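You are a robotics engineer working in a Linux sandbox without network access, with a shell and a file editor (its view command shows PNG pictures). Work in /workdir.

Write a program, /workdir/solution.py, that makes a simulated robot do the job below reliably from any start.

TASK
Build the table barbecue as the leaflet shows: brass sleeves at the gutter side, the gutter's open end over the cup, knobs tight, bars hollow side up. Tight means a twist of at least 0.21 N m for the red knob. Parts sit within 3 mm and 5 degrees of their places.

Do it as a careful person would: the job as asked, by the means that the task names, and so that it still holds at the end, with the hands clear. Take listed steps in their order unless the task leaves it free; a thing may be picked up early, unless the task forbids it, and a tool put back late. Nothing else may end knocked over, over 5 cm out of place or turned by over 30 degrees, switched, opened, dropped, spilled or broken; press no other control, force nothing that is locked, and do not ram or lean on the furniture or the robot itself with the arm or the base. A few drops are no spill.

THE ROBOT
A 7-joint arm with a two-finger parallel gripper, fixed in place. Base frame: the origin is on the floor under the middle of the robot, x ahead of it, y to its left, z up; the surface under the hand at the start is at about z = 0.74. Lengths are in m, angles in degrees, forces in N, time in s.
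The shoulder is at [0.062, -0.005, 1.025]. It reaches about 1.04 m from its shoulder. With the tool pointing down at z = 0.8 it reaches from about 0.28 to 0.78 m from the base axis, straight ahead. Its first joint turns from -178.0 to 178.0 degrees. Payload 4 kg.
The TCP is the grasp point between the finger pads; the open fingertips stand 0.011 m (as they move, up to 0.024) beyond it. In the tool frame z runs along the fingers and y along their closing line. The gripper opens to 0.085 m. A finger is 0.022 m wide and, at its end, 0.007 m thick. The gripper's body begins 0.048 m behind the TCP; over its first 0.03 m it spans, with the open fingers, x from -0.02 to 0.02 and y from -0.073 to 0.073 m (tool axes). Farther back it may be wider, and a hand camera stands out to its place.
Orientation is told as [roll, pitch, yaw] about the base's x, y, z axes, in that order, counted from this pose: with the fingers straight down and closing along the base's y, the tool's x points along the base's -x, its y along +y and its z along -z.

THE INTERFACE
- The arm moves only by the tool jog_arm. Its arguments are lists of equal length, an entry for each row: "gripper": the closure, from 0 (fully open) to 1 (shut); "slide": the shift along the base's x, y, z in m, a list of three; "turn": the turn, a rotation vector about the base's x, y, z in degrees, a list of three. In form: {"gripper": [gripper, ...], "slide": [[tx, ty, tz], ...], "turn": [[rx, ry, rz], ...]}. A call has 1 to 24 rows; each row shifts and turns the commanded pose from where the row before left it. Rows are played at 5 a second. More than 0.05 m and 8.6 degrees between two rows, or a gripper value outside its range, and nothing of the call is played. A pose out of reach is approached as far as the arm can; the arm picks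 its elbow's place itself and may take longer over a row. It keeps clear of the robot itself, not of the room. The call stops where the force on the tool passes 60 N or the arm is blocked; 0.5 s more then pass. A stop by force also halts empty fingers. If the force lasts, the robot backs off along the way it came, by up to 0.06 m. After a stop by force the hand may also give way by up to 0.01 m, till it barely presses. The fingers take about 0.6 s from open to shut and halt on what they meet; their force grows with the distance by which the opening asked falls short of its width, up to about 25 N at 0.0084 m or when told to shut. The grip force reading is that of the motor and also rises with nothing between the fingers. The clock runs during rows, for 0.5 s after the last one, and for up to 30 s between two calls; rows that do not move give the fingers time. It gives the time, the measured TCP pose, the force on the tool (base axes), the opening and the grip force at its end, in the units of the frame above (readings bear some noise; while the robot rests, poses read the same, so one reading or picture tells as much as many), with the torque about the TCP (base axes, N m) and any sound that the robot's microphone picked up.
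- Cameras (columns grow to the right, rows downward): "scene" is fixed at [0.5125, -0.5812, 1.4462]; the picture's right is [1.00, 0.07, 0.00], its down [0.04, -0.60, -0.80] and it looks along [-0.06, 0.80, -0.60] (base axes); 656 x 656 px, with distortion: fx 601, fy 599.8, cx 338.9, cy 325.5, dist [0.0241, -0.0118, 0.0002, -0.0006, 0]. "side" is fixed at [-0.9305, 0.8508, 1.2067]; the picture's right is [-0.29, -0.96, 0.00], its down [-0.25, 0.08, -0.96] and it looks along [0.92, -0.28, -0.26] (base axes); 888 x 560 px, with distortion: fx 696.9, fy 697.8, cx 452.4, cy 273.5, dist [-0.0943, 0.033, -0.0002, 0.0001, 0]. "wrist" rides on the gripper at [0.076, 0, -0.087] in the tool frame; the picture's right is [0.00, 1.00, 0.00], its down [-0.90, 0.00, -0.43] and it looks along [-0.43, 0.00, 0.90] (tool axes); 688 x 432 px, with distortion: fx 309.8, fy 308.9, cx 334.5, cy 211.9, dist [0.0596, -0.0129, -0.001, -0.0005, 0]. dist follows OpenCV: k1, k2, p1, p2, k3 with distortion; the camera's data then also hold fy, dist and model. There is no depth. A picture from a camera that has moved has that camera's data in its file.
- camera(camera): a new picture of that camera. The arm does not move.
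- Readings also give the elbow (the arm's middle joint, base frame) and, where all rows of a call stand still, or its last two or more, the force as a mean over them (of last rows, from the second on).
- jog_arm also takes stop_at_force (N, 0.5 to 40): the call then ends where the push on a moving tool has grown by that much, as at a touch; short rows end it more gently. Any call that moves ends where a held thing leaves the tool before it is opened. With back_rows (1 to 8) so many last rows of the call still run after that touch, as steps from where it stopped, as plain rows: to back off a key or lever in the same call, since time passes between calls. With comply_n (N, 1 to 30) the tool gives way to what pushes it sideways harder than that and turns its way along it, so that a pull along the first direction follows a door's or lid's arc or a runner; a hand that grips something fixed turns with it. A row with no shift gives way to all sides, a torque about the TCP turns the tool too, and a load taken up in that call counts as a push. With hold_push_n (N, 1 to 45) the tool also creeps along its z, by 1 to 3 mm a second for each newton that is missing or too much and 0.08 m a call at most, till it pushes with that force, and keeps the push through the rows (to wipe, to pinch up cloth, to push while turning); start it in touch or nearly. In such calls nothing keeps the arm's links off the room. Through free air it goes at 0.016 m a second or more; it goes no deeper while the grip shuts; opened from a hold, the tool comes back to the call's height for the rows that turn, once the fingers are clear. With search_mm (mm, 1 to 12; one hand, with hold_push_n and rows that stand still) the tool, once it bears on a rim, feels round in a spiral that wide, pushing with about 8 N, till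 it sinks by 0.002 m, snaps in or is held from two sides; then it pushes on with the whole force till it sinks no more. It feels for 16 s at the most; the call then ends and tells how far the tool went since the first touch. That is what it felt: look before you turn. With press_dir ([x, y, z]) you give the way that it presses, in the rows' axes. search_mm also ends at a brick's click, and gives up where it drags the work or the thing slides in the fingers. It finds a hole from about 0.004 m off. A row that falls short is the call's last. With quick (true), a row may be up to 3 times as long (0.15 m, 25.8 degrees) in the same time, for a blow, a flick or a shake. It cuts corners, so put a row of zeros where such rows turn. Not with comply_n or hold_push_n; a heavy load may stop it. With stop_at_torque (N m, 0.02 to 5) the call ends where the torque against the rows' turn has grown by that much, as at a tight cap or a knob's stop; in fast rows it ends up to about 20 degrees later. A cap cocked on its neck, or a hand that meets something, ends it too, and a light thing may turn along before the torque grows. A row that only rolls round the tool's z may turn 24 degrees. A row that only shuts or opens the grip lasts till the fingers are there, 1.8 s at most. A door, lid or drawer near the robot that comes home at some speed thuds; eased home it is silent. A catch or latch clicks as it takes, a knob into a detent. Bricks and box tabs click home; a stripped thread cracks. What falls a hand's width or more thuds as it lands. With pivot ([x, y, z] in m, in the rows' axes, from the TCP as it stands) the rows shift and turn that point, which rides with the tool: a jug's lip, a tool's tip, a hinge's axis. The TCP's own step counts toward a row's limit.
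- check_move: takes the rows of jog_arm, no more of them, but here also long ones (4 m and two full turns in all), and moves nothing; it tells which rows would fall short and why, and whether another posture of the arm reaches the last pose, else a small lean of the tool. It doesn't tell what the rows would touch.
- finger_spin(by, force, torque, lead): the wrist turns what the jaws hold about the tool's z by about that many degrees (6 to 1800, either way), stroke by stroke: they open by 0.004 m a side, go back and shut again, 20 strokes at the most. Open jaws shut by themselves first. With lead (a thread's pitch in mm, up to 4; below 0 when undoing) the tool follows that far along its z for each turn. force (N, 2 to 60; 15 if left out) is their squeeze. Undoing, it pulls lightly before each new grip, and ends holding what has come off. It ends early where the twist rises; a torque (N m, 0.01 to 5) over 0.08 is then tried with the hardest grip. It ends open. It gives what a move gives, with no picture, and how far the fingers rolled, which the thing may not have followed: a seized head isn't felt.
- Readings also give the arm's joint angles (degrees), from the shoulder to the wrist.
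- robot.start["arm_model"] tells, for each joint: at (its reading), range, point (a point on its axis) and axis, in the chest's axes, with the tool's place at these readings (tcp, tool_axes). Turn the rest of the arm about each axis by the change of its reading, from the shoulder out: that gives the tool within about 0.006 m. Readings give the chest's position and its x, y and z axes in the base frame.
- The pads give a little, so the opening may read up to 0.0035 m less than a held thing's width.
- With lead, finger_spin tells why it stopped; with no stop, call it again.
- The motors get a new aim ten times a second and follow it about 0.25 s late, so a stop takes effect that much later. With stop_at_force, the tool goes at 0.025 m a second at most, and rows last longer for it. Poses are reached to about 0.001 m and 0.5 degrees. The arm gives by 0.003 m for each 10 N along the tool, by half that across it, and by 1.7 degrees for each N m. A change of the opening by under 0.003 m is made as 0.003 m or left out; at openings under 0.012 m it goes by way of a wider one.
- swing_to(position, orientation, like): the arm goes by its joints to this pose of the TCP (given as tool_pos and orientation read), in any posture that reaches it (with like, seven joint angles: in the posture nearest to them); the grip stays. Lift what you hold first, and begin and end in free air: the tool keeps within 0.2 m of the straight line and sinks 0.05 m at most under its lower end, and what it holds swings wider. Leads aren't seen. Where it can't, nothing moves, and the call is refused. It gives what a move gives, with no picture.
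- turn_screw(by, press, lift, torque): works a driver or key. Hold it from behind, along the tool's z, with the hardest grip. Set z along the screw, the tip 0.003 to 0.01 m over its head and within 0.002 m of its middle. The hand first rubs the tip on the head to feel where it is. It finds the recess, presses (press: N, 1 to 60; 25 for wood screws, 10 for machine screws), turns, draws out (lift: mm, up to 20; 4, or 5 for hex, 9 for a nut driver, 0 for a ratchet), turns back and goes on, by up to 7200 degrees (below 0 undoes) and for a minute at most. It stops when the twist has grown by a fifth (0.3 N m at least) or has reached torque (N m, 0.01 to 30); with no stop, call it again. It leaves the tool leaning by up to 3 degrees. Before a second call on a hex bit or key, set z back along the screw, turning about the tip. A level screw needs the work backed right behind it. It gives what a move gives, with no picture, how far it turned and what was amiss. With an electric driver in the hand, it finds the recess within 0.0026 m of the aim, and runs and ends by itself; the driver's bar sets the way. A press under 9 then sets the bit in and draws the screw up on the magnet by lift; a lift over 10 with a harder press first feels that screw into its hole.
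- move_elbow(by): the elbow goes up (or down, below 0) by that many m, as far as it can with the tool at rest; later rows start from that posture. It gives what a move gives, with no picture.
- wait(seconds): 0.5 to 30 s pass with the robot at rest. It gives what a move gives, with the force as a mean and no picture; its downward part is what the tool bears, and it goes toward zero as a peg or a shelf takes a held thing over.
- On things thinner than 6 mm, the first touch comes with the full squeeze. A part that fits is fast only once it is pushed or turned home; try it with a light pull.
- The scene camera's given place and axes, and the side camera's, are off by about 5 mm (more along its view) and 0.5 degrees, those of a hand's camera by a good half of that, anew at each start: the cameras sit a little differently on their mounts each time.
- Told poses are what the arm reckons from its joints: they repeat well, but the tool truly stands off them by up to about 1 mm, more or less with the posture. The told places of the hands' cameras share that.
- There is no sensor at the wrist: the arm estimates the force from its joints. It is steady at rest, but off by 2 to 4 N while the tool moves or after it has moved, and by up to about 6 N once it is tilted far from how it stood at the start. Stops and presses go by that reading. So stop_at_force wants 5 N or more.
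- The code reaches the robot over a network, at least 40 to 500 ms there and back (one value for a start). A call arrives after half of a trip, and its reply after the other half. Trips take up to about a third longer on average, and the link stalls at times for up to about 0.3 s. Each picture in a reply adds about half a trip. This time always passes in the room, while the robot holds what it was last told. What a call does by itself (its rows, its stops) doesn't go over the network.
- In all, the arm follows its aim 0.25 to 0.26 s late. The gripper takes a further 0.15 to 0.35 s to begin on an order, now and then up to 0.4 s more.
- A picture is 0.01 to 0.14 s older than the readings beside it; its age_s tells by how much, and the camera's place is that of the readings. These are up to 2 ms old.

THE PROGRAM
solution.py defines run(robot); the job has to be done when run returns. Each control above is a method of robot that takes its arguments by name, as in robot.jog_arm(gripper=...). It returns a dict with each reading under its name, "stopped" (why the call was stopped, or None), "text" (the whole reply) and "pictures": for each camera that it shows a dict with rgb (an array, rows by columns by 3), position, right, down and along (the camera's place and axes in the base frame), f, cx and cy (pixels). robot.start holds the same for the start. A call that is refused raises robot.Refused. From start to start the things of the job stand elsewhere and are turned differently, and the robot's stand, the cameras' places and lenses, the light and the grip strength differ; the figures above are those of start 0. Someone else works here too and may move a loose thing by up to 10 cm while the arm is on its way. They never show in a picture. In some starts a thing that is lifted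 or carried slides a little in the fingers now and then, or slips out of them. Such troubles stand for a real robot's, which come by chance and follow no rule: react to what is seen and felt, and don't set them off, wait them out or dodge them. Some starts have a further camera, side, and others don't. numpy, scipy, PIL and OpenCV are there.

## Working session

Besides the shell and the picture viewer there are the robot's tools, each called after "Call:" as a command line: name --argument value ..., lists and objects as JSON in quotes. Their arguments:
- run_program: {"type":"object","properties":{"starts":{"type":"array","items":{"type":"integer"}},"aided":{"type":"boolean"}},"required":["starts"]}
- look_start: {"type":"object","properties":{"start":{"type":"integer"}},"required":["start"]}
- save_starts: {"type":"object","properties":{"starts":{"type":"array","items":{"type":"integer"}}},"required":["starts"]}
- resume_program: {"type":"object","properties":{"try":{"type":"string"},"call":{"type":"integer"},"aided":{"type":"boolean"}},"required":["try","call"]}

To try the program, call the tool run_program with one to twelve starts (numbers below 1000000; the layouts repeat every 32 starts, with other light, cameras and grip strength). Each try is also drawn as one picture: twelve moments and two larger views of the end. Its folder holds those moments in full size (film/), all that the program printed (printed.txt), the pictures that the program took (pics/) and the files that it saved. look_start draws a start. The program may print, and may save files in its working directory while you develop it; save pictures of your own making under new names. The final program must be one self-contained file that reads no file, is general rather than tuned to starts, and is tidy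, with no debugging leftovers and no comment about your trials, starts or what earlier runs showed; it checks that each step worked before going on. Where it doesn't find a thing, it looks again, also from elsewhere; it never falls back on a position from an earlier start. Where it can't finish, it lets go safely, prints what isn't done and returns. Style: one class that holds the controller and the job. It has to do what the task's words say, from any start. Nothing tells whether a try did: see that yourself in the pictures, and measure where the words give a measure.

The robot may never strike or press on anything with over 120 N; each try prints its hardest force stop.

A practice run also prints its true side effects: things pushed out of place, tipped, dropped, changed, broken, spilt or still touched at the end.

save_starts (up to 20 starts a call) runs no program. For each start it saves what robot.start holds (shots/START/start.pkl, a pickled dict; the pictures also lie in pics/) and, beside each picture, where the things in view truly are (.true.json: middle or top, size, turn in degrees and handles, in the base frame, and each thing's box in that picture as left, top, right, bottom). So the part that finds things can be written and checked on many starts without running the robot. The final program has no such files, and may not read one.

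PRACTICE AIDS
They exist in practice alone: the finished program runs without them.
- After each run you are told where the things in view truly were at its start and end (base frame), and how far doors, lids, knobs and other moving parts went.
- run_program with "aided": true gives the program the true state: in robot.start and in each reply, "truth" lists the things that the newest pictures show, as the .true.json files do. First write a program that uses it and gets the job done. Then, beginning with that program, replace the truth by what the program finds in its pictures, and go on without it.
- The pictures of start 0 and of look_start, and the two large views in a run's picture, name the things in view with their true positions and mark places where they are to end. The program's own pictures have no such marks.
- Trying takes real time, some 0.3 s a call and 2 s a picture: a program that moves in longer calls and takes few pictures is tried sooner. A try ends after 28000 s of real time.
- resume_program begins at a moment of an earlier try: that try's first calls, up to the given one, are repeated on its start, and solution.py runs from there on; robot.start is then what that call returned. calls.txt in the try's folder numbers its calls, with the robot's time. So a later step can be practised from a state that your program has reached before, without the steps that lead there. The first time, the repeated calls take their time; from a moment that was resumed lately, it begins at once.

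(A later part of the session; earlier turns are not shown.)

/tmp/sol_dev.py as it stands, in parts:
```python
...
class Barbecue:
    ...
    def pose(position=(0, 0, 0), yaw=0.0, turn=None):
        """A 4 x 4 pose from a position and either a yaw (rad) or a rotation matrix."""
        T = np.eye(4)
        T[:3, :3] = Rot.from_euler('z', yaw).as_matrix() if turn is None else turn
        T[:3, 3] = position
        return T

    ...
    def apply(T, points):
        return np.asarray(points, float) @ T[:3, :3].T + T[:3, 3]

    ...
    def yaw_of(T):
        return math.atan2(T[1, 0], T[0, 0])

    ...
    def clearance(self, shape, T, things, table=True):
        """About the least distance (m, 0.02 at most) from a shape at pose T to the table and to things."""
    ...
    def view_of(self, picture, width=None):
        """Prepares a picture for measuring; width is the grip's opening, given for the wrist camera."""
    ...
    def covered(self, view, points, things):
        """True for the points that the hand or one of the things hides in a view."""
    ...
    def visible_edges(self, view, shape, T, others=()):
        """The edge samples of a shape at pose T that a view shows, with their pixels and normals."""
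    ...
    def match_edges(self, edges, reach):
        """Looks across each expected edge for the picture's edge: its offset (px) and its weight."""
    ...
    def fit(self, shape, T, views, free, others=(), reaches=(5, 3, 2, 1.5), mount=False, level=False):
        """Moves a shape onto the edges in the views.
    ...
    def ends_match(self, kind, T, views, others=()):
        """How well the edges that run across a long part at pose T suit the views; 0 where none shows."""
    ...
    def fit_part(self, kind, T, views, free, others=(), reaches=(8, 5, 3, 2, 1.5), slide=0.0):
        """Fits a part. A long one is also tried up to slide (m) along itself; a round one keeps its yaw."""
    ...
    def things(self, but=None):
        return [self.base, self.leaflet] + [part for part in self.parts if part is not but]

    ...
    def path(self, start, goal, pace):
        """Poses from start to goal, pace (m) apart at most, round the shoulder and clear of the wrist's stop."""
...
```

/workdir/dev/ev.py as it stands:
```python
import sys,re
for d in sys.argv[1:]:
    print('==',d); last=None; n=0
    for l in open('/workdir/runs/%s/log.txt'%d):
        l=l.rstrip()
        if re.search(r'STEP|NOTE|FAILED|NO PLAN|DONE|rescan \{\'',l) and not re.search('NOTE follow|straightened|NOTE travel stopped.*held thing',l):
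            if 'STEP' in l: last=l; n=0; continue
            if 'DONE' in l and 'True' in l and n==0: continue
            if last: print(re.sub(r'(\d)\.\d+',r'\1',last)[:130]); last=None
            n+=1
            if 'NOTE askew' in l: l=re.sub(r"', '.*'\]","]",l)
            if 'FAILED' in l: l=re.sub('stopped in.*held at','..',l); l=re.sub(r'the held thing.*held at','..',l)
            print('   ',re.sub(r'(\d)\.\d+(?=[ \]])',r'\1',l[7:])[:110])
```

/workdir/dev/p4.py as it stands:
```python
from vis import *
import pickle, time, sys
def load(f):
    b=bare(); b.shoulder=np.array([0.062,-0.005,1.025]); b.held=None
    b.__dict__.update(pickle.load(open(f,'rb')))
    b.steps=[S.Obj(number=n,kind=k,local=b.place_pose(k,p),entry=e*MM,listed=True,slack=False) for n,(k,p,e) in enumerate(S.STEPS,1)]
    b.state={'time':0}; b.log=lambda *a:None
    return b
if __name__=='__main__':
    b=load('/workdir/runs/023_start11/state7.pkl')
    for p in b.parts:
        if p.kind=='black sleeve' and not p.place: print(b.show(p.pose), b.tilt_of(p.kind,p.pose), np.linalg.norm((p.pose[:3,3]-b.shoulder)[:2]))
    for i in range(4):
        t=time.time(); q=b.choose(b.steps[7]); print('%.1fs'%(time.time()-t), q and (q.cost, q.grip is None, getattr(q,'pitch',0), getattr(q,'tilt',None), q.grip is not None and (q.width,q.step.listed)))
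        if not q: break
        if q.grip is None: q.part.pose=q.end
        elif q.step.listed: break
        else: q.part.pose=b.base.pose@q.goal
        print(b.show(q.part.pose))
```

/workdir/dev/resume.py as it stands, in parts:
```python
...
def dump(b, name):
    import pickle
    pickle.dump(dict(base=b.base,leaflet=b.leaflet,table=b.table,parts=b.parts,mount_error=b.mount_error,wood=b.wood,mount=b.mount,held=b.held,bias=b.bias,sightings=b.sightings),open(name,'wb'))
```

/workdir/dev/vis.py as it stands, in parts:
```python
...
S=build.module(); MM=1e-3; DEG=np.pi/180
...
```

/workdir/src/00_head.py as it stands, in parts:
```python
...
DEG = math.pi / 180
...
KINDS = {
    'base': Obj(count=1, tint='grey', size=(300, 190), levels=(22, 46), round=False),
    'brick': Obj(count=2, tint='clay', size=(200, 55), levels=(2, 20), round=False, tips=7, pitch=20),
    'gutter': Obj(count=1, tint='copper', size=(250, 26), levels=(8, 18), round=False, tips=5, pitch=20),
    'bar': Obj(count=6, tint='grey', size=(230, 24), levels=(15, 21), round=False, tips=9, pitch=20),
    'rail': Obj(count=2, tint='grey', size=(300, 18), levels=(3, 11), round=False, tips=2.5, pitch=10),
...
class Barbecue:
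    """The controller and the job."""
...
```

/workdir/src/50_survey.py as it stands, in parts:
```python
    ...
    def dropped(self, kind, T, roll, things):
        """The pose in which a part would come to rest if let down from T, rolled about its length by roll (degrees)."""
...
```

```bash
cd /workdir; python dev/ev.py 032_start22 | grep -v "held thing left\|NOTE ask [0-9]\|NOTE askew" | cut -c1-120 | tail -n +17 | head -30;  python dev/ev.py 032_start27 | grep -v "held thing left\|NOTE ask [0-9]\|NOTE askew" | cut -c1-120 | head -70; python dev/ev.py 032_start14 | grep -v "held thing left\|NOTE ask [0-9]\|NOTE askew" | cut -c1-120 | head -36
```

```text
    FAILED 30 .. [-113 -42 122 | 0 -2 90]
    NOTE truth [[-220, -56, 11, 0]]
    NOTE found askew [-110 -3 93 | 9 -3 90]
 851 STEP bar [-175 -150 0 | 0 0 150] pitch 5 roll 0 cost 2 from [-110 -3 93 | 9 -3 90]
    FAILED 12 None held at [-113 -3 91 | 9 -3 90]
    NOTE truth [[-220, -56, 11, 0]]
    NOTE found askew [-91 6 114 | -159 -3 90]
1095 STEP bar [60 0 79 | 0 -3 90] pitch 20 roll 0 cost 0 from [-464 -158 -0 | -0 0 91]
    NOTE drop within 0.110
    FAILED 30 .. [-8 5 123 | -0 -2 90]
    NOTE truth [[-220, -56, 11, 0], [-62, 6, 113, 4]]
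    NOTE found askew [-61 5 101 | -0 -3 90]
1150 STEP bar [60 0 79 | 0 -3 90] pitch 20 roll 0 cost 0 from [-61 5 101 | -0 -3 90]
    NO PLAN bar
    NO PLAN bar
    NO PLAN bar
    NO PLAN bar
    DONE 19 False [ 50.  37. -52.  84.  44.  49. -32.]
== 032_start27
 243 STEP gutter [0 -116 50 | 0 0 0] pitch 20 roll 0 cost 0 from [-3 -214 -0 | -0 0 -2]
    NOTE drop within 0.011
    FAILED 32 .. [1 -115 76 | -0 -0 -0]
    NOTE truth [[0, -119, 64, 16]]
    NOTE found askew [0 -121 54 | -14 0 1]
 519 STEP rail [-0 80 82 | 0 0 0] pitch 10 roll 0 cost 0 from [393 -126 -0 | -0 -0 90]
    NOTE drop within 0.123
    FAILED 24 .. [66 67 125 | 0 -0 13]
    NOTE truth [[114, 38, 56, 1]]
    NOTE found askew [113 38 47 | 1 -0 17]
 763 STEP bar [-60 0 79 | 0 -3 90] pitch 10 roll 0 cost 0 from [-267 -171 0 | -0 0 89]
    NOTE drop within 0.183
    FAILED 31 .. [-162 -86 124 | 0 -1 89]
    NOTE truth [[-190, -111, 11, 0]]
 859 STEP bar [-20 0 79 | 0 -3 90] pitch 20 roll 0 cost 0 from [-412 -147 -0 | -0 0 91]
    NOTE drop within 0.194
    FAILED 30 .. [-177 -20 124 | 0 -2 90]
    NOTE truth [[-178, -113, 11, 0], [-208, -30, 11, 0]]
    NOTE found askew [-207 -29 3 | 0 -1 79]
 999 STEP bar [20 0 79 | 0 -3 90] pitch 20 roll 0 cost 0 from [-365 -163 0 | -0 0 89]
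    NOTE drop within 0.095
    FAILED 30 .. [-16 -2 124 | 0 -3 90]
    NOTE truth [[-80, -10, 112, 4]]
    NOTE found askew [-78 -9 100 | -11 -3 89]
1166 STEP bar [100 0 79 | 0 -3 90] pitch 35 roll 0 cost 1 from [-179 -112 -0 | -0 0 85]
    NOTE travel stopped in row 11: the force on the tool passed its limit at [ 78.  24.  42. 126.  88. -24. -94.]
    FAILED 12 .. [-151 -96 131 | 7 0 92]
    NOTE truth [[-189, -204, 11, 0]]
    NOTE travel fell short [ 101.   21.   65.  107.  150.  -42. -176.]
== 032_start14
 126 STEP brick [0 -40 24 | 0 0 -0] pitch 20 roll 0 cost 0 from [329 -163 0 | 0 -0 87]
    NOTE drop within 0.132
    FAILED 61 .. [100 -50 116 | -0 -0 25]
    NOTE truth [[139, -154, 41, 18]]
    rescan {'brick': 1}
    rescan {'brick': 1}
    rescan {'brick': 1}
    NO PLAN brick
    rescan {'brick': 1}
    rescan {'brick': 1}
    NO PLAN brick
    rescan {'brick': 1}
    rescan {'brick': 1}
    NO PLAN brick
    DONE 1 False [ 23.  52.  40.  40. -33.  83. -54.]
 354 STEP cup [131 -120 9 | 0 0 105] pitch 10 roll 0 cost 0 from [347 67 -0 | 0 -0 0]
    NOTE travel fell short [ 26.  34.  13. 108. -27.  34.  66.]
    NOTE travel fell short [ 26.  34.  13. 108. -25.  34.  65.]
    FAILED 34 None held at [132 -119 65 | -0 0 105]
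    NOTE truth [[204, -98, 17, 0]]
 411 STEP cup [131 -120 9 | 0 0 105] pitch 10 roll 0 cost 0 from [200 -100 0 | 0 0 30]
    NOTE travel fell short [ 27.  34.  15. 108. -27.  34.  66.]
    NOTE travel fell short [ 27.  34.  15. 108. -28.  34.  68.]
    FAILED 33 None held at [132 -120 65 | -0 -0 105]
    NOTE truth [[200, -97, 17, 0]]
 461 STEP cup [131 -120 9 | 0 0 105] pitch 10 roll 0 cost 0 from [200 -100 0 | 0 0 30]
    NOTE travel fell short [ 29.  34.  18. 108. -31.  35.  70.]
    NOTE travel fell short [ 29.  34.  17. 108. -30.  35.  69.]
    FAILED 34 None held at [131 -119 65 | -0 -0 105]
    NOTE truth []
 510 STEP cup [131 -120 9 | 0 0 105] pitch 10 roll 0 cost 0 from [200 -100 0 | 0 0 30]
    NOTE travel fell short [ 30.  34.  20. 108. -33.  36.  72.]
    NOTE travel fell short [ 31.  34.  20. 108. -32.  36.  71.]
    FAILED 33 None held at [131 -119 65 | -0 0 105]
    NOTE truth [[204, -98, 17, 0]]
```

```bash
cd /workdir; awk '$1>=1160 && $1<=1215' runs/032_start27/log.txt | grep -v "fallen\|     " | cut -c1-200 | head -24; echo; awk '$1>=179 && $1<=330' runs/032_start19/log.txt | grep -v "fallen\|     " | cut -c1-170 | head -50; echo;  awk '$1>=845 && $1<=896' runs/032_start19/log.txt | grep -v "fallen\|     " | cut -c1-170 | head -14
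```

```text
1160.4   set 0.421 [0.5 0.8 0.4 | -0.10 -0.12 -0.08] [-3.1, 4.1, 5.5] None
1166.4   base 0.466 471 [-0.2 0.2 0.2 | -0.00 -0.00 -0.02]
1166.4   placed 0.863 930 [0.2 0.9 -0.5 | -0.14 -0.17 0.06] 4.132
1166.4 DONE 18 True [ -2.  42. -49.  84.  36.  46.  -8.]
1166.4 STEP bar [100.0 0.0 79.3 | 0.00 -3.58 90.00] pitch 35 roll 0 cost 1.722 from [-179.7 -112.7 -0.0 | -0.00 0.00 85.54]
1172.2   recheck 0.936 768 [-1.0 0.0 -0.0 | -0.00 -0.00 0.06] 1.336
1175.0   recheck 0.941 634 [0.6 -0.3 0.0 | 0.00 0.00 0.01] 0.000
1182.0   down 0.055 [-0.5 0.6 -0.4 | 0.07 0.20 0.04] [-1.6, 1.1, 5.4]
1183.6   shut 23.900 42.000 [-1.3, 1.5, 7.0]
1184.8   lifted None 23.900 [-0.3, -0.4, -2.4] [-0.35, 0.32, -0.09]
1190.9 NOTE travel stopped in row 11: the force on the tool passed its limit at [ 78.  24.  42. 126.  88. -24. -94.]
1190.9 FAILED 12.000 stopped in row 11: the force on the tool passed its limit at 60 N (the readings are from after the stop); the commanded pose is now the measured one held at [-151.6 -96.1 131.7 | 
1195.4 NOTE truth [[-189, -204, 11, 0]]
1199.3 NOTE travel fell short [ 101.   21.   65.  107.  150.  -42. -176.]
1211.8 NOTE straightened [ 101.   21.   65.  107.  150.  -42. -176.] [  52.   12.    2.   88.   -0.   80. -119.] None

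 179.6   base 0.771 573 [0.6 0.2 0.5 | -0.00 -0.00 -0.03]
 179.6   placed 0.854 105 [0.8 0.3 0.1 | -0.23 0.02 0.00] 
 179.6 DONE 2 True [ 44.  34.   9.  93. -13.  46.  32.]
 179.6 STEP gutter [-0.0 -116.0 50.0 | 0.00 0.00 -0.00] pitch 20 roll 0 cost 0.178 from [16.7 -185.1 -0.0 | -0.00 0.00 -2.13]
 184.0   recheck 0.795 541 [0.3 -0.4 -0.0 | 0.00 0.00 0.06] 15.590
 186.6   recheck 0.043 382 [-0.0 1.0 -0.0 | -0.00 -0.00 -0.37] 0.000
 186.6 FAILED 34.300 None held at None
 190.1 NOTE truth [[-62, -150, 10, 0]]
 201.0 NOTE follow 0.762 [0.2 -0.2 -0.0 | -0.00 0.00 0.06]
 201.0 NOTE ask 1 [16.9 -185.6 -0.0 | -0.00 0.00 -2.07]
 201.0 NOTE askew ['0.66/1488', '0.57/1605', '0.57/1595', '0.63/1465', '0.58/1386'] [-35.2 -150.0 -0.5 | 3.05 -2.60 -3.01]
 201.0    gutter way [np.float64(-14.8), np.float64(-21.1)]
 201.0 rescan {}
 201.0 STEP gutter [-0.0 -116.0 50.0 | 0.00 0.00 -0.00] pitch 15 roll 0 cost 0.385 from [-38.3 -150.5 -0.0 | 0.00 -0.00 -3.27]
 218.2   recheck 0.678 541 [7.1 -0.0 -0.0 | 0.00 0.00 0.22] -3.721
 220.8   recheck 0.785 384 [-0.0 0.5 -0.0 | 0.00 -0.00 -0.23] 0.000
 224.6   down -0.267 [0.0 0.1 0.3 | -0.07 0.00 -0.13] [0.1, 1.0, -1.5]
 225.9   shut 26.100 30.700 [0.0, 1.0, -1.5]
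 227.1   lifted None 26.100 [0.6, -0.2, -4.1] [0.12, 0.2, -0.13]
 227.1 NOTE drop within 0.060
 229.0 NOTE travel the held thing left the tool (test) [ 35.  41. -23.  91.   0.  48.  79.]
 229.0 FAILED 32.400 the held thing left the tool (test) held at [-31.0 -150.6 84.0 | 0.10 -0.10 -3.18]
 233.2 NOTE truth [[-62, -151, 10, 0]]
 243.9 NOTE follow 0.772 [0.1 0.2 -0.0 | -0.00 0.00 0.01]
 243.9 NOTE ask 2 [-31.2 -150.4 84.3 | 0.10 -0.10 -3.18]
 243.9 NOTE askew ['0.59/1585', '0.57/1594', '0.64/1654', '0.62/1641', '0.43/1493'] [-28.5 -144.0 35.7 | -9.25 1.97 7.37]
 243.9 NOTE found askew [-28.5 -144.0 35.7 | -9.25 1.97 7.37]
 243.9    gutter way [np.float64(0.2), np.float64(-3.2)]
 243.9 rescan {}
 243.9 STEP gutter [-0.0 -116.0 50.0 | 0.00 0.00 -0.00] pitch 20 roll 0 cost 0.184 from [-28.4 -143.9 35.7 | -9.25 1.98 7.43]
 262.9   recheck 0.556 524 [-12.4 0.8 0.0 | 0.00 -0.00 -0.19] 0.906
 265.0   recheck 0.417 407 [-0.2 1.1 -0.0 | 0.00 -0.00 0.05] 0.000
 272.3   down -0.710 [-0.3 -0.0 0.7 | -0.00 -0.10 -0.12] [-0.3, 0.3, -1.1]
 273.6   shut 13.700 0.100 [-0.4, 0.3, -1.1]
 273.6 FAILED 13.700 None held at [-40.9 -143.5 35.5 | -9.21 1.77 7.42]
 278.0 NOTE truth [[-62, -151, 10, 0]]
 289.3 NOTE follow 0.773 [0.0 0.1 -0.0 | -0.00 0.00 0.03]
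 289.3 NOTE ask 3 [-40.9 -143.5 35.5 | -9.21 1.77 7.42]
 289.3 NOTE askew ['0.77/1604', '0.61/1622', '0.73/1624', '0.61/1616', '0.66/1728'] [-61.4 -153.4 0.7 | -8.20 0.98 7.54]
 289.3    gutter way [np.float64(11.4), np.float64(-6.3)]
 289.3 rescan {}
 289.3 STEP gutter [-50.0 -150.0 0.0 | 0.00 0.00 -0.00] pitch 35 roll 0 cost 2.545 from [-63.1 -150.8 -0.0 | 0.00 -0.00 7.66]
 309.6   recheck 0.920 474 [0.6 0.4 -0.0 | -0.00 0.00 0.14] 12.387
 312.2 FAILED 36.700 None held at None
 315.2 NOTE truth []
 326.6 NOTE follow 0.734 [0.1 -0.6 -0.0 | -0.00 0.00 0.07]
 326.6 NOTE ask 4 [-62.6 -150.4 -0.0 | 0.00 -0.00 7.80]
 326.6 NOTE askew ['0.80/1602', '0.72/1605', '0.63/1614', '0.62/1617', '0.58/1618'] [-62.2 -150.7 -2.2 | 1.06 0.02 7.60]
 326.6    gutter way [np.float64(34.9), np.float64(14.4)]
 326.6 rescan {}

 845.8 NOTE follow 0.684 [-0.5 0.3 0.0 | -0.00 0.00 -0.03]
 845.8 NOTE ask 13 [121.7 59.1 131.1 | -4.46 -0.07 156.53]
 845.8 NOTE askew ['0.76/1490', '0.75/1490', '0.76/1490', '0.76/1490', '0.76/1490'] [120.5 59.3 48.4 | -5.69 -0.07 154.12]
 845.8 NOTE found askew [120.5 59.3 48.4 | -5.69 -0.07 154.12]
 845.8 rescan {}
 845.8 STEP rail [223.9 -150.3 0.0 | 0.00 0.00 29.66] pitch 25 roll 0 cost 5.654 from [120.5 59.3 48.4 | -5.69 -0.07 154.12]
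 867.0   recheck 0.651 473 [0.2 0.3 -0.0 | 0.00 -0.00 0.09] 34.295
 869.7   recheck 0.554 268 [-0.0 0.7 -0.0 | 0.00 -0.00 -0.04] 0.000
 876.6   down -3.290 [-0.7 1.6 2.9 | 0.06 0.42 0.11] [0.8, 0.2, 0.8]
 878.0   shut 8.600 8.000 [-6.5, -1.1, 7.7]
 878.0 FAILED 8.600 None held at [117.5 56.9 49.8 | 5.83 -0.05 -26.03]
 883.5 NOTE truth []
```

View /workdir/runs/032_start27/film.png

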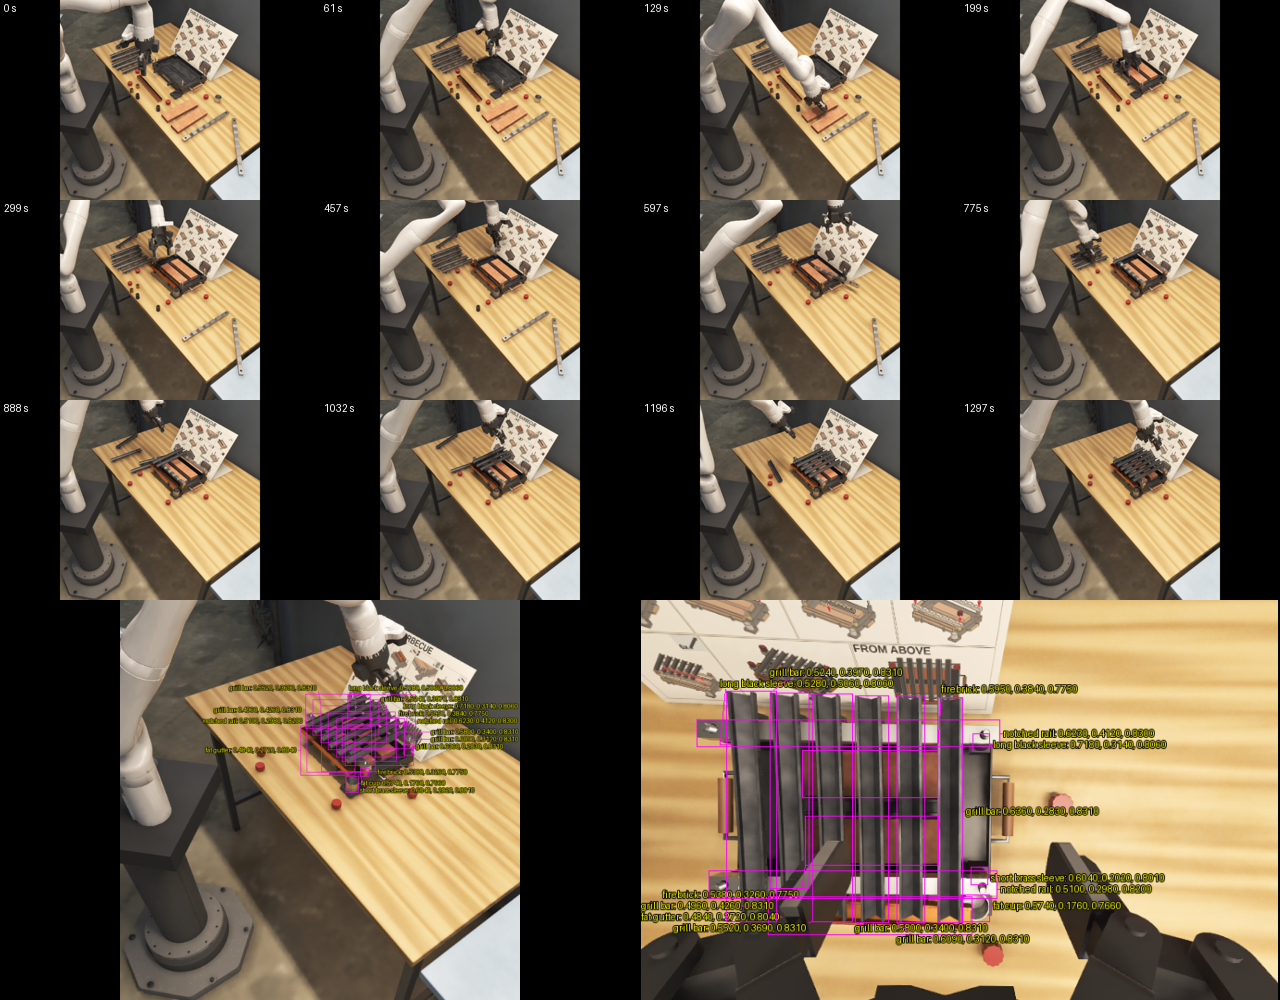

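```bash
cd /workdir; cat > dev/q2.py <<'E'
from p4 import *
import glob,os
def cases():
    out=[]
    for d in sorted(glob.glob('/workdir/runs/03[2-9]_start*')+glob.glob('/workdir/runs/04*_start*')):
        seen=[]
        for n in range(1,60):
            f='%s/ask%d.pkl'%(d,n)
            if not os.path.exists(f): break
            a=pickle.load(open(f,'rb')); st=pickle.load(open('%s/ask%d_state.pkl'%(d,n),'rb'))
            if S.KINDS[a['kind']].round: continue
            B=np.linalg.inv(st['base'].pose)
            un=[t for t in a['truth'] if not any(p.kind==a['kind'] and np.linalg.norm(p.pose[:2,3]-t['centre'][:2])<0.012 and abs(p.pose[2,3]+.011-t['centre'][2])<.012 for p in st['parts'])]
            if not un: continue
            t=min(un,key=lambda t:np.linalg.norm(np.array(t['centre'][:2])-a['last'][:2,3]))
            key=(np.array(t['centre']),t['tilt'])
            if sum(np.linalg.norm(key[0]-k[0])<0.012 and abs(key[1]-k[1])<10 for k in seen)>=1: continue
            seen.append(key); out.append((d,n,t))
    return out
def get(d,n):
    b=load('%s/ask%d_state.pkl'%(d,n)); a=pickle.load(open('%s/ask%d.pkl'%(d,n),'rb'))
    views=[b.view_of(v,w) for v,w in zip(a['views'],a['widths'])]
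    for v,r in zip(views,a['views']): v.raw=r['rgb']
    return b,a,views
def centre(b,kind,T): s=b.shapes[kind]; return b.apply(T,(s.low+s.high)/2)
if __name__=='__main__':
    C=cases(); pickle.dump(C,open('/tmp/cases.pkl','wb'))
    for i,(d,n,t) in enumerate(C):
        st=pickle.load(open('%s/ask%d_state.pkl'%(d,n),'rb')); a=pickle.load(open('%s/ask%d.pkl'%(d,n),'rb')); B=np.linalg.inv(st['base'].pose)
        L=np.linalg.inv(S.Barbecue.pose(a['last'][:3,3],S.Barbecue.yaw_of(a['last'])))
        print(i,d[-11:],n,a['kind'],(S.Barbecue.apply(B,t['centre'])*1000).round(),'tilt',t['tilt'],'rel',(S.Barbecue.apply(L,t['centre'])*1000).round()[:2],'dyaw %.0f'%((t['yaw']-S.Barbecue.yaw_of(a['last'])/DEG+90)%180-90))
E
cd dev; python q2.py
```

```text
0 032_start13 1 brick [ 224. -116.   11.] tilt 0 rel [58. 18.] dyaw -1
1 032_start13 2 brick [ 88. -17.  59.] tilt 0 rel [ 11. -15.] dyaw 5
2 032_start13 3 rail [112.  19.  56.] tilt 179 rel [-15. -35.] dyaw -4
3 032_start13 4 rail [ 325. -144.    8.] tilt 180 rel [  5. -10.] dyaw -6
4 032_start14 1 brick [ 139. -154.   41.] tilt 18 rel [-49. -82.] dyaw 86
5 032_start15 1 brick [ 63. -12.  50.] tilt 6 rel [-11.   3.] dyaw 4
6 032_start15 2 rail [ 51. -46.  55.] tilt 0 rel [ -8. -13.] dyaw 6
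7 032_start15 3 bar [-122.  -40.   97.] tilt 5 rel [-4.  4.] dyaw -88
8 032_start15 4 bar [-164.   -6.   45.] tilt 18 rel [-1. 20.] dyaw -89
9 032_start17 1 gutter [ -28. -168.   10.] tilt 0 rel [ -7. -12.] dyaw -1
10 032_start17 2 rail [ 32. -89.  64.] tilt 41 rel [1. 4.] dyaw -5
11 032_start18 1 brick [19. 26. 40.] tilt 0 rel [-6.  9.] dyaw -3
12 032_start18 2 rail [130.  39.  52.] tilt 176 rel [ 17. -37.] dyaw -10
13 032_start18 3 rail [ 354. -153.    8.] tilt 180 rel [ -1. -18.] dyaw 1
14 032_start18 4 rail [ 378. -125.    8.] tilt 180 rel [ -0. -17.] dyaw -0
15 032_start19 1 gutter [ -62. -150.   10.] tilt 0 rel [-80.  33.] dyaw -1
16 032_start19 13 rail [120.  57.  56.] tilt 0 rel [1. 2.] dyaw -3
17 032_start22 1 brick [220. -97.  11.] tilt 0 rel [76. 23.] dyaw 0
18 032_start22 2 brick [72. -3. 50.] tilt 8 rel [  9. -12.] dyaw 5
19 032_start22 3 rail [123. -33.  56.] tilt 0 rel [-23.   7.] dyaw -5
20 032_start22 4 bar [-220.  -56.   11.] tilt 0 rel [10. 82.] dyaw 80
21 032_start22 6 bar [-62.   6. 113.] tilt 4 rel [-0. 18.] dyaw -90
22 032_start27 1 gutter [  -0. -119.   64.] tilt 16 rel [-0. -3.] dyaw 2
23 032_start27 2 rail [114.  38.  56.] tilt 1 rel [  8. -23.] dyaw -3
24 032_start27 3 bar [-190. -111.   11.] tilt 0 rel [-4.  1.] dyaw 90
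25 032_start27 4 bar [-208.  -30.   11.] tilt 0 rel [ 0. -3.] dyaw 78
26 032_start27 5 bar [-80. -10. 112.] tilt 4 rel [-3. 27.] dyaw -90
27 032_start27 6 bar [-189. -204.   11.] tilt 0 rel [-92.   3.] dyaw -6
```

```bash
cd /workdir; cat > dev/q3.py <<'E'
from q2 import *
import math
C=pickle.load(open('/tmp/cases.pkl','rb'))
def evidence(b,kind,T,view,others):
    e=b.match_edges(b.visible_edges(view,b.shapes[kind],T,others),1.5)
    return b.apply(T,e.local),(e.weight*(np.abs(e.offset)<1)-0.35)*b.shapes[kind].step/0.003
def run(i):
    d,n,t=C[i]; b,a,views=get(d,n); kind=a['kind']; last=a['last']; things=b.things(); t0=time.time()
    known=[[np.concatenate(x) for x in zip(*[evidence(b,th.kind,th.pose,v,[o for o in things if o is not th]) for th in things if np.linalg.norm((th.pose-last)[:2,3])<0.35])] for v in views]
    def gain(T): return sum(evidence(b,kind,T,v,things)[1].sum()-s[b.covered(v,p,[S.Obj(kind=kind,pose=T)])].sum() for v,(p,s) in zip(views,known))
    steps=np.arange(-4,5)*0.01
    spots=[last@b.pose([x,y,0],yaw*DEG) for x in (-.02,.02) for y in steps for yaw in (-7,0,7)]
    shape,free=b.shapes[kind],[0.006,0.006,0.004,0.1,0.05,0.05]; out=[]
    for roll in {'brick':(0,-15,15),'gutter':(0,-45,45,-90,90),'rail':(0,-45,45,-90,90,180),'bar':(0,-45,45,-90,90,180)}[kind]:
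        rough=[b.fit(shape,b.dropped(kind,T,roll,things),views,free,things,(9,5)) for T in spots]
        rough.sort(key=lambda f:-gain(f.pose))
        for f in rough[:4]:
            f=b.fit_part(kind,f.pose,views,free,things,(5,3,2,1.5),0.05); T=f.pose
            r=math.atan2(T[2,1],T[2,2])/DEG; c=centre(b,kind,T)
            D=b.dropped(kind,b.pose(c,b.yaw_of(T)),r,things)
            out.append(dict(T=T,start=roll,roll=r,share=f.share,seen=f.seen,gain=gain(T),air=(c-centre(b,kind,D))[2]*1000,clear=b.clearance(shape,T,things)*1000,ends=b.ends_match(kind,T,views,things),err=np.linalg.norm(c-t['centre'])*1000,dt=math.acos(T[2,2])/DEG-t['tilt']))
    pickle.dump(out,open('/tmp/q3_%d.pkl'%i,'wb'))
    print(i,kind,'tilt',t['tilt'],'%.0fs'%(time.time()-t0),flush=True)
for i in map(int,sys.argv[1:]): run(i)
E
cd dev; (OMP_NUM_THREADS=1 python q3.py 0 2 4 6 8 10 12 14 16 18 20 22 24 26 > /tmp/a.txt 2>&1 &  OMP_NUM_THREADS=1 python q3.py 1 3 5 7 9 11 15 17 19 21 23 25 27 > /tmp/b.txt 2>&1; wait); cat /tmp/a.txt /tmp/b.txt | tr '\n' ';'
```

```text
Still running in the background as job /tmp/bash_jobs.1000/df6e18210ff0 (pid 9407).
```

```bash
cd /workdir; awk '$1>=597 && $1<=664' runs/032_start18/log.txt | grep -v "     " | cut -c1-200 | head -30; awk '$2>=597 && $2<=650' runs/032_start18/calls.txt | cut -c1-150 | head -60; cat /tmp/a.txt /tmp/b.txt | tr '\n' ';'
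```

```text
 597.7 NOTE ask 3 [338.6 -143.4 0.0 | 0.00 0.00 60.00]
 597.7 NOTE askew ['0.59/1559', '0.55/1559', '0.59/1559', '0.55/1559', '0.59/1559'] [352.5 -152.0 -0.1 | -0.35 0.01 60.73]
 597.7 rescan {}
 597.7 STEP rail [361.9 -125.0 19.9 | 125.00 0.00 90.00] pitch 0 roll 0 cost 0.000 from [352.4 -152.0 16.0 | 180.00 0.00 60.73]
 613.8   recheck 0.988 182 [-0.1 0.3 -0.0 | 0.00 0.00 0.13] 5.573
 615.8   recheck 0.951 140 [-0.0 0.4 -0.0 | 0.00 0.00 -0.09] 0.000
 621.4   down -0.280 [0.1 0.2 0.3 | 0.20 -0.00 -0.22] [0.4, -1.2, 0.6]
 622.7   shut 17.900 26.700 [0.8, -0.9, 0.6]
 623.8   lifted None 17.900 [0.5, -0.2, -2.9] [-0.06, 0.21, -0.17]
 627.6   held 0.937 117 [-0.0 0.6 0.5 | -0.00 0.11 -0.03] px 1.627 0.000
 629.3   held 0.945 117 [0.5 0.6 0.3 | 0.03 0.13 -0.04] px 2.022 0.000
 633.5   over [0.2 5.2 -2.9 | -0.30 0.14 0.02] [0.7, 0.2, -2.5]
 634.8   set -2.734 [-0.1 -2.3 1.3 | -0.30 0.14 0.02] [0.2, -0.6, -3.8] None
363 597.7 s jog_arm
364 597.9 s camera
365 598.2 s camera
366 598.6 s camera
367 613.8 s jog_arm
368 614.0 s camera
369 615.8 s jog_arm
370 616.0 s camera
371 617.1 s jog_arm
372 618.0 s jog_arm
373 618.9 s jog_arm
374 619.8 s jog_arm
375 621.4 s jog_arm
376 622.7 s jog_arm
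377 623.8 s jog_arm
378 627.6 s jog_arm
379 627.8 s camera
380 629.3 s jog_arm
381 629.5 s camera
382 630.7 s jog_arm
383 631.6 s jog_arm
384 632.5 s jog_arm
385 633.5 s jog_arm
386 634.8 s jog_arm
387 635.7 s jog_arm
388 637.1 s jog_arm
389 638.0 s jog_arm
390 639.4 s jog_arm
391 640.3 s jog_arm
392 641.8 s jog_arm
393 642.7 s jog_arm
394 644.1 s jog_arm
395 645.1 s jog_arm
396 646.5 s jog_arm
397 647.4 s jog_arm
398 648.8 s jog_arm
0 brick tilt 0 17s;2 rail tilt 179 75s;4 brick tilt 18 24s;6 rail tilt 0 77s;8 bar tilt 18 90s;10 rail tilt 41 67s;12 rail tilt 176 70s;14 rail tilt 180 50s;16 rail tilt 0 56s;18 brick tilt 8 21s;1 brick tilt 0 25s;3 rail tilt 180 56s;5 brick tilt 6 26s;7 bar tilt 5 94s;9 gutter tilt 0 57s;11 brick tilt 0 26s;15 gutter tilt 0 42s;17 brick tilt 0 17s;19 rail tilt 0 70s;21 bar tilt 4 82s;23 rail tilt 1 61s;
```

```bash
sleep 200; cd /workdir/dev; cat > q4.py <<'E'
import pickle,glob,numpy as np,sys
C=pickle.load(open('/tmp/cases.pkl','rb'))
for i,(d,n,t) in enumerate(C):
    try: out=pickle.load(open('/tmp/q3_%d.pkl'%i,'rb'))
    except: continue
    out.sort(key=lambda o:-o['gain']); shown=[]; s=''
    for o in out:
        if any(abs(o['err']-p['err'])<2 and abs(o['roll']-p['roll'])<8 for p in shown): continue
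        shown.append(o); s+=' | g%.0f s%.2f r%.0f air%.0f cl%.0f e%.0f ERR%.0f'%(o['gain'],o['share'],o['roll'],o['air'],o['clear'],o['ends'],o['err'])
        if len(shown)==3: break
    print(i,t['name'][-5:],t['tilt'],s)
E
python q4.py
```

```text
0 brick 0  | g255 s0.74 r1 air0 cl-0 e11 ERR2 | g73 s0.45 r25 air-1 cl-1 e-9 ERR10 | g19 s0.39 r2 air-0 cl-1 e-22 ERR87
1 brick 0  | g681 s0.89 r1 air2 cl-0 e47 ERR1
2  rail 179  | g686 s0.92 r-180 air-0 cl-0 e8 ERR1 | g558 s0.63 r1 air0 cl-0 e-98 ERR1 | g278 s0.47 r83 air3 cl3 e5 ERR7
3  rail 180  | g534 s0.88 r-180 air1 cl1 e18 ERR1 | g370 s0.59 r0 air1 cl1 e-92 ERR1 | g332 s0.68 r-166 air-3 cl-3 e10 ERR3
4 brick 18  | g-49 s0.26 r15 air19 cl-1 e21 ERR102 | g-126 s0.14 r-20 air-1 cl-8 e-20 ERR98 | g-139 s0.11 r-3 air6 cl2 e-14 ERR101
5 brick 6  | g791 s0.92 r2 air1 cl-3 e37 ERR2
6  rail 0  | g733 s0.88 r0 air-0 cl0 e182 ERR1 | g523 s0.74 r0 air0 cl-0 e115 ERR41 | g484 s0.94 r-180 air1 cl-2 e26 ERR2
7 l bar 5  | g712 s0.59 r3 air-1 cl-1 e16 ERR3 | g617 s0.65 r-158 air-4 cl-1 e-26 ERR24 | g534 s0.62 r-154 air-4 cl-0 e-38 ERR31
8 l bar 18  | g918 s0.79 r-17 air-19 cl-5 e33 ERR1 | g532 s0.58 r-9 air-4 cl-4 e-3 ERR2 | g406 s0.56 r43 air-8 cl-6 e-20 ERR12
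9 utter 0  | g782 s0.79 r-12 air-8 cl-13 e32 ERR6 | g743 s0.79 r-9 air-2 cl-4 e47 ERR1 | g664 s0.74 r-12 air-13 cl-15 e13 ERR12
10  rail 41  | g1088 s0.84 r40 air-0 cl-1 e209 ERR1 | g587 s0.53 r40 air7 cl-1 e-7 ERR8 | g430 s0.42 r-56 air3 cl-1 e-57 ERR5
11 brick 0  | g652 s0.99 r1 air-1 cl-1 e69 ERR1
12  rail 176  | g578 s0.85 r178 air-2 cl-4 e13 ERR0 | g436 s0.57 r-2 air-4 cl-4 e-103 ERR1 | g390 s0.54 r-0 air1 cl1 e-114 ERR5
14  rail 180  | g558 s0.90 r179 air0 cl0 e19 ERR1 | g411 s0.61 r-1 air0 cl0 e-85 ERR1 | g138 s0.47 r88 air-1 cl-2 e-5 ERR2
15 utter 0  | g566 s0.76 r3 air-4 cl-6 e21 ERR4 | g487 s0.70 r-5 air-9 cl-11 e13 ERR8 | g465 s0.66 r3 air-1 cl-5 e-14 ERR26
16  rail 0  | g753 s0.77 r2 air2 cl0 e149 ERR1 | g564 s0.81 r174 air2 cl-0 e18 ERR2 | g300 s0.52 r84 air1 cl-1 e9 ERR2
17 brick 0  | g4 s0.36 r1 air-0 cl-1 e-21 ERR105
18 brick 8  | g773 s0.92 r-5 air2 cl-1 e63 ERR1
19  rail 0  | g735 s0.81 r1 air3 cl0 e177 ERR1 | g443 s0.76 r-179 air1 cl1 e12 ERR1 | g196 s0.47 r90 air2 cl1 e20 ERR3
20 l bar 0  | g249 s0.55 r9 air-8 cl-1 e-2 ERR155 | g93 s0.55 r1 air-17 cl-2 e-3 ERR157 | g72 s0.47 r-53 air-8 cl-2 e-7 ERR162
21 l bar 4  | g1539 s0.83 r-0 air0 cl0 e37 ERR1 | g549 s0.48 r-0 air-5 cl-2 e-14 ERR8 | g526 s0.53 r-47 air-8 cl-1 e-11 ERR11
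22 utter 16  | g599 s0.65 r-14 air1 cl-1 e21 ERR1 | g430 s0.57 r0 air-11 cl-2 e-7 ERR11 | g340 s0.51 r5 air-6 cl-3 e-9 ERR9
23  rail 1  | g657 s0.74 r1 air7 cl0 e97 ERR0 | g486 s0.72 r-180 air0 cl-0 e14 ERR9 | g394 s0.55 r2 air13 cl4 e1 ERR6
24 l bar 0  | g542 s0.64 r-92 air-3 cl-4 e-36 ERR6 | g385 s0.49 r3 air-9 cl-4 e1 ERR16 | g378 s0.57 r104 air6 cl1 e-49 ERR19
25 l bar 0  | g999 s0.71 r0 air-1 cl-1 e8 ERR4 | g220 s0.43 r-172 air-1 cl-3 e-38 ERR58 | g204 s0.45 r103 air-4 cl-9 e-49 ERR27
27 l bar 0  | g-367 s0.13 r-99 air3 cl-1 e-33 ERR119 | g-369 s0.10 r97 air-2 cl-2 e-34 ERR63 | g-381 s0.07 r99 air-6 cl-8 e-51 ERR69
```

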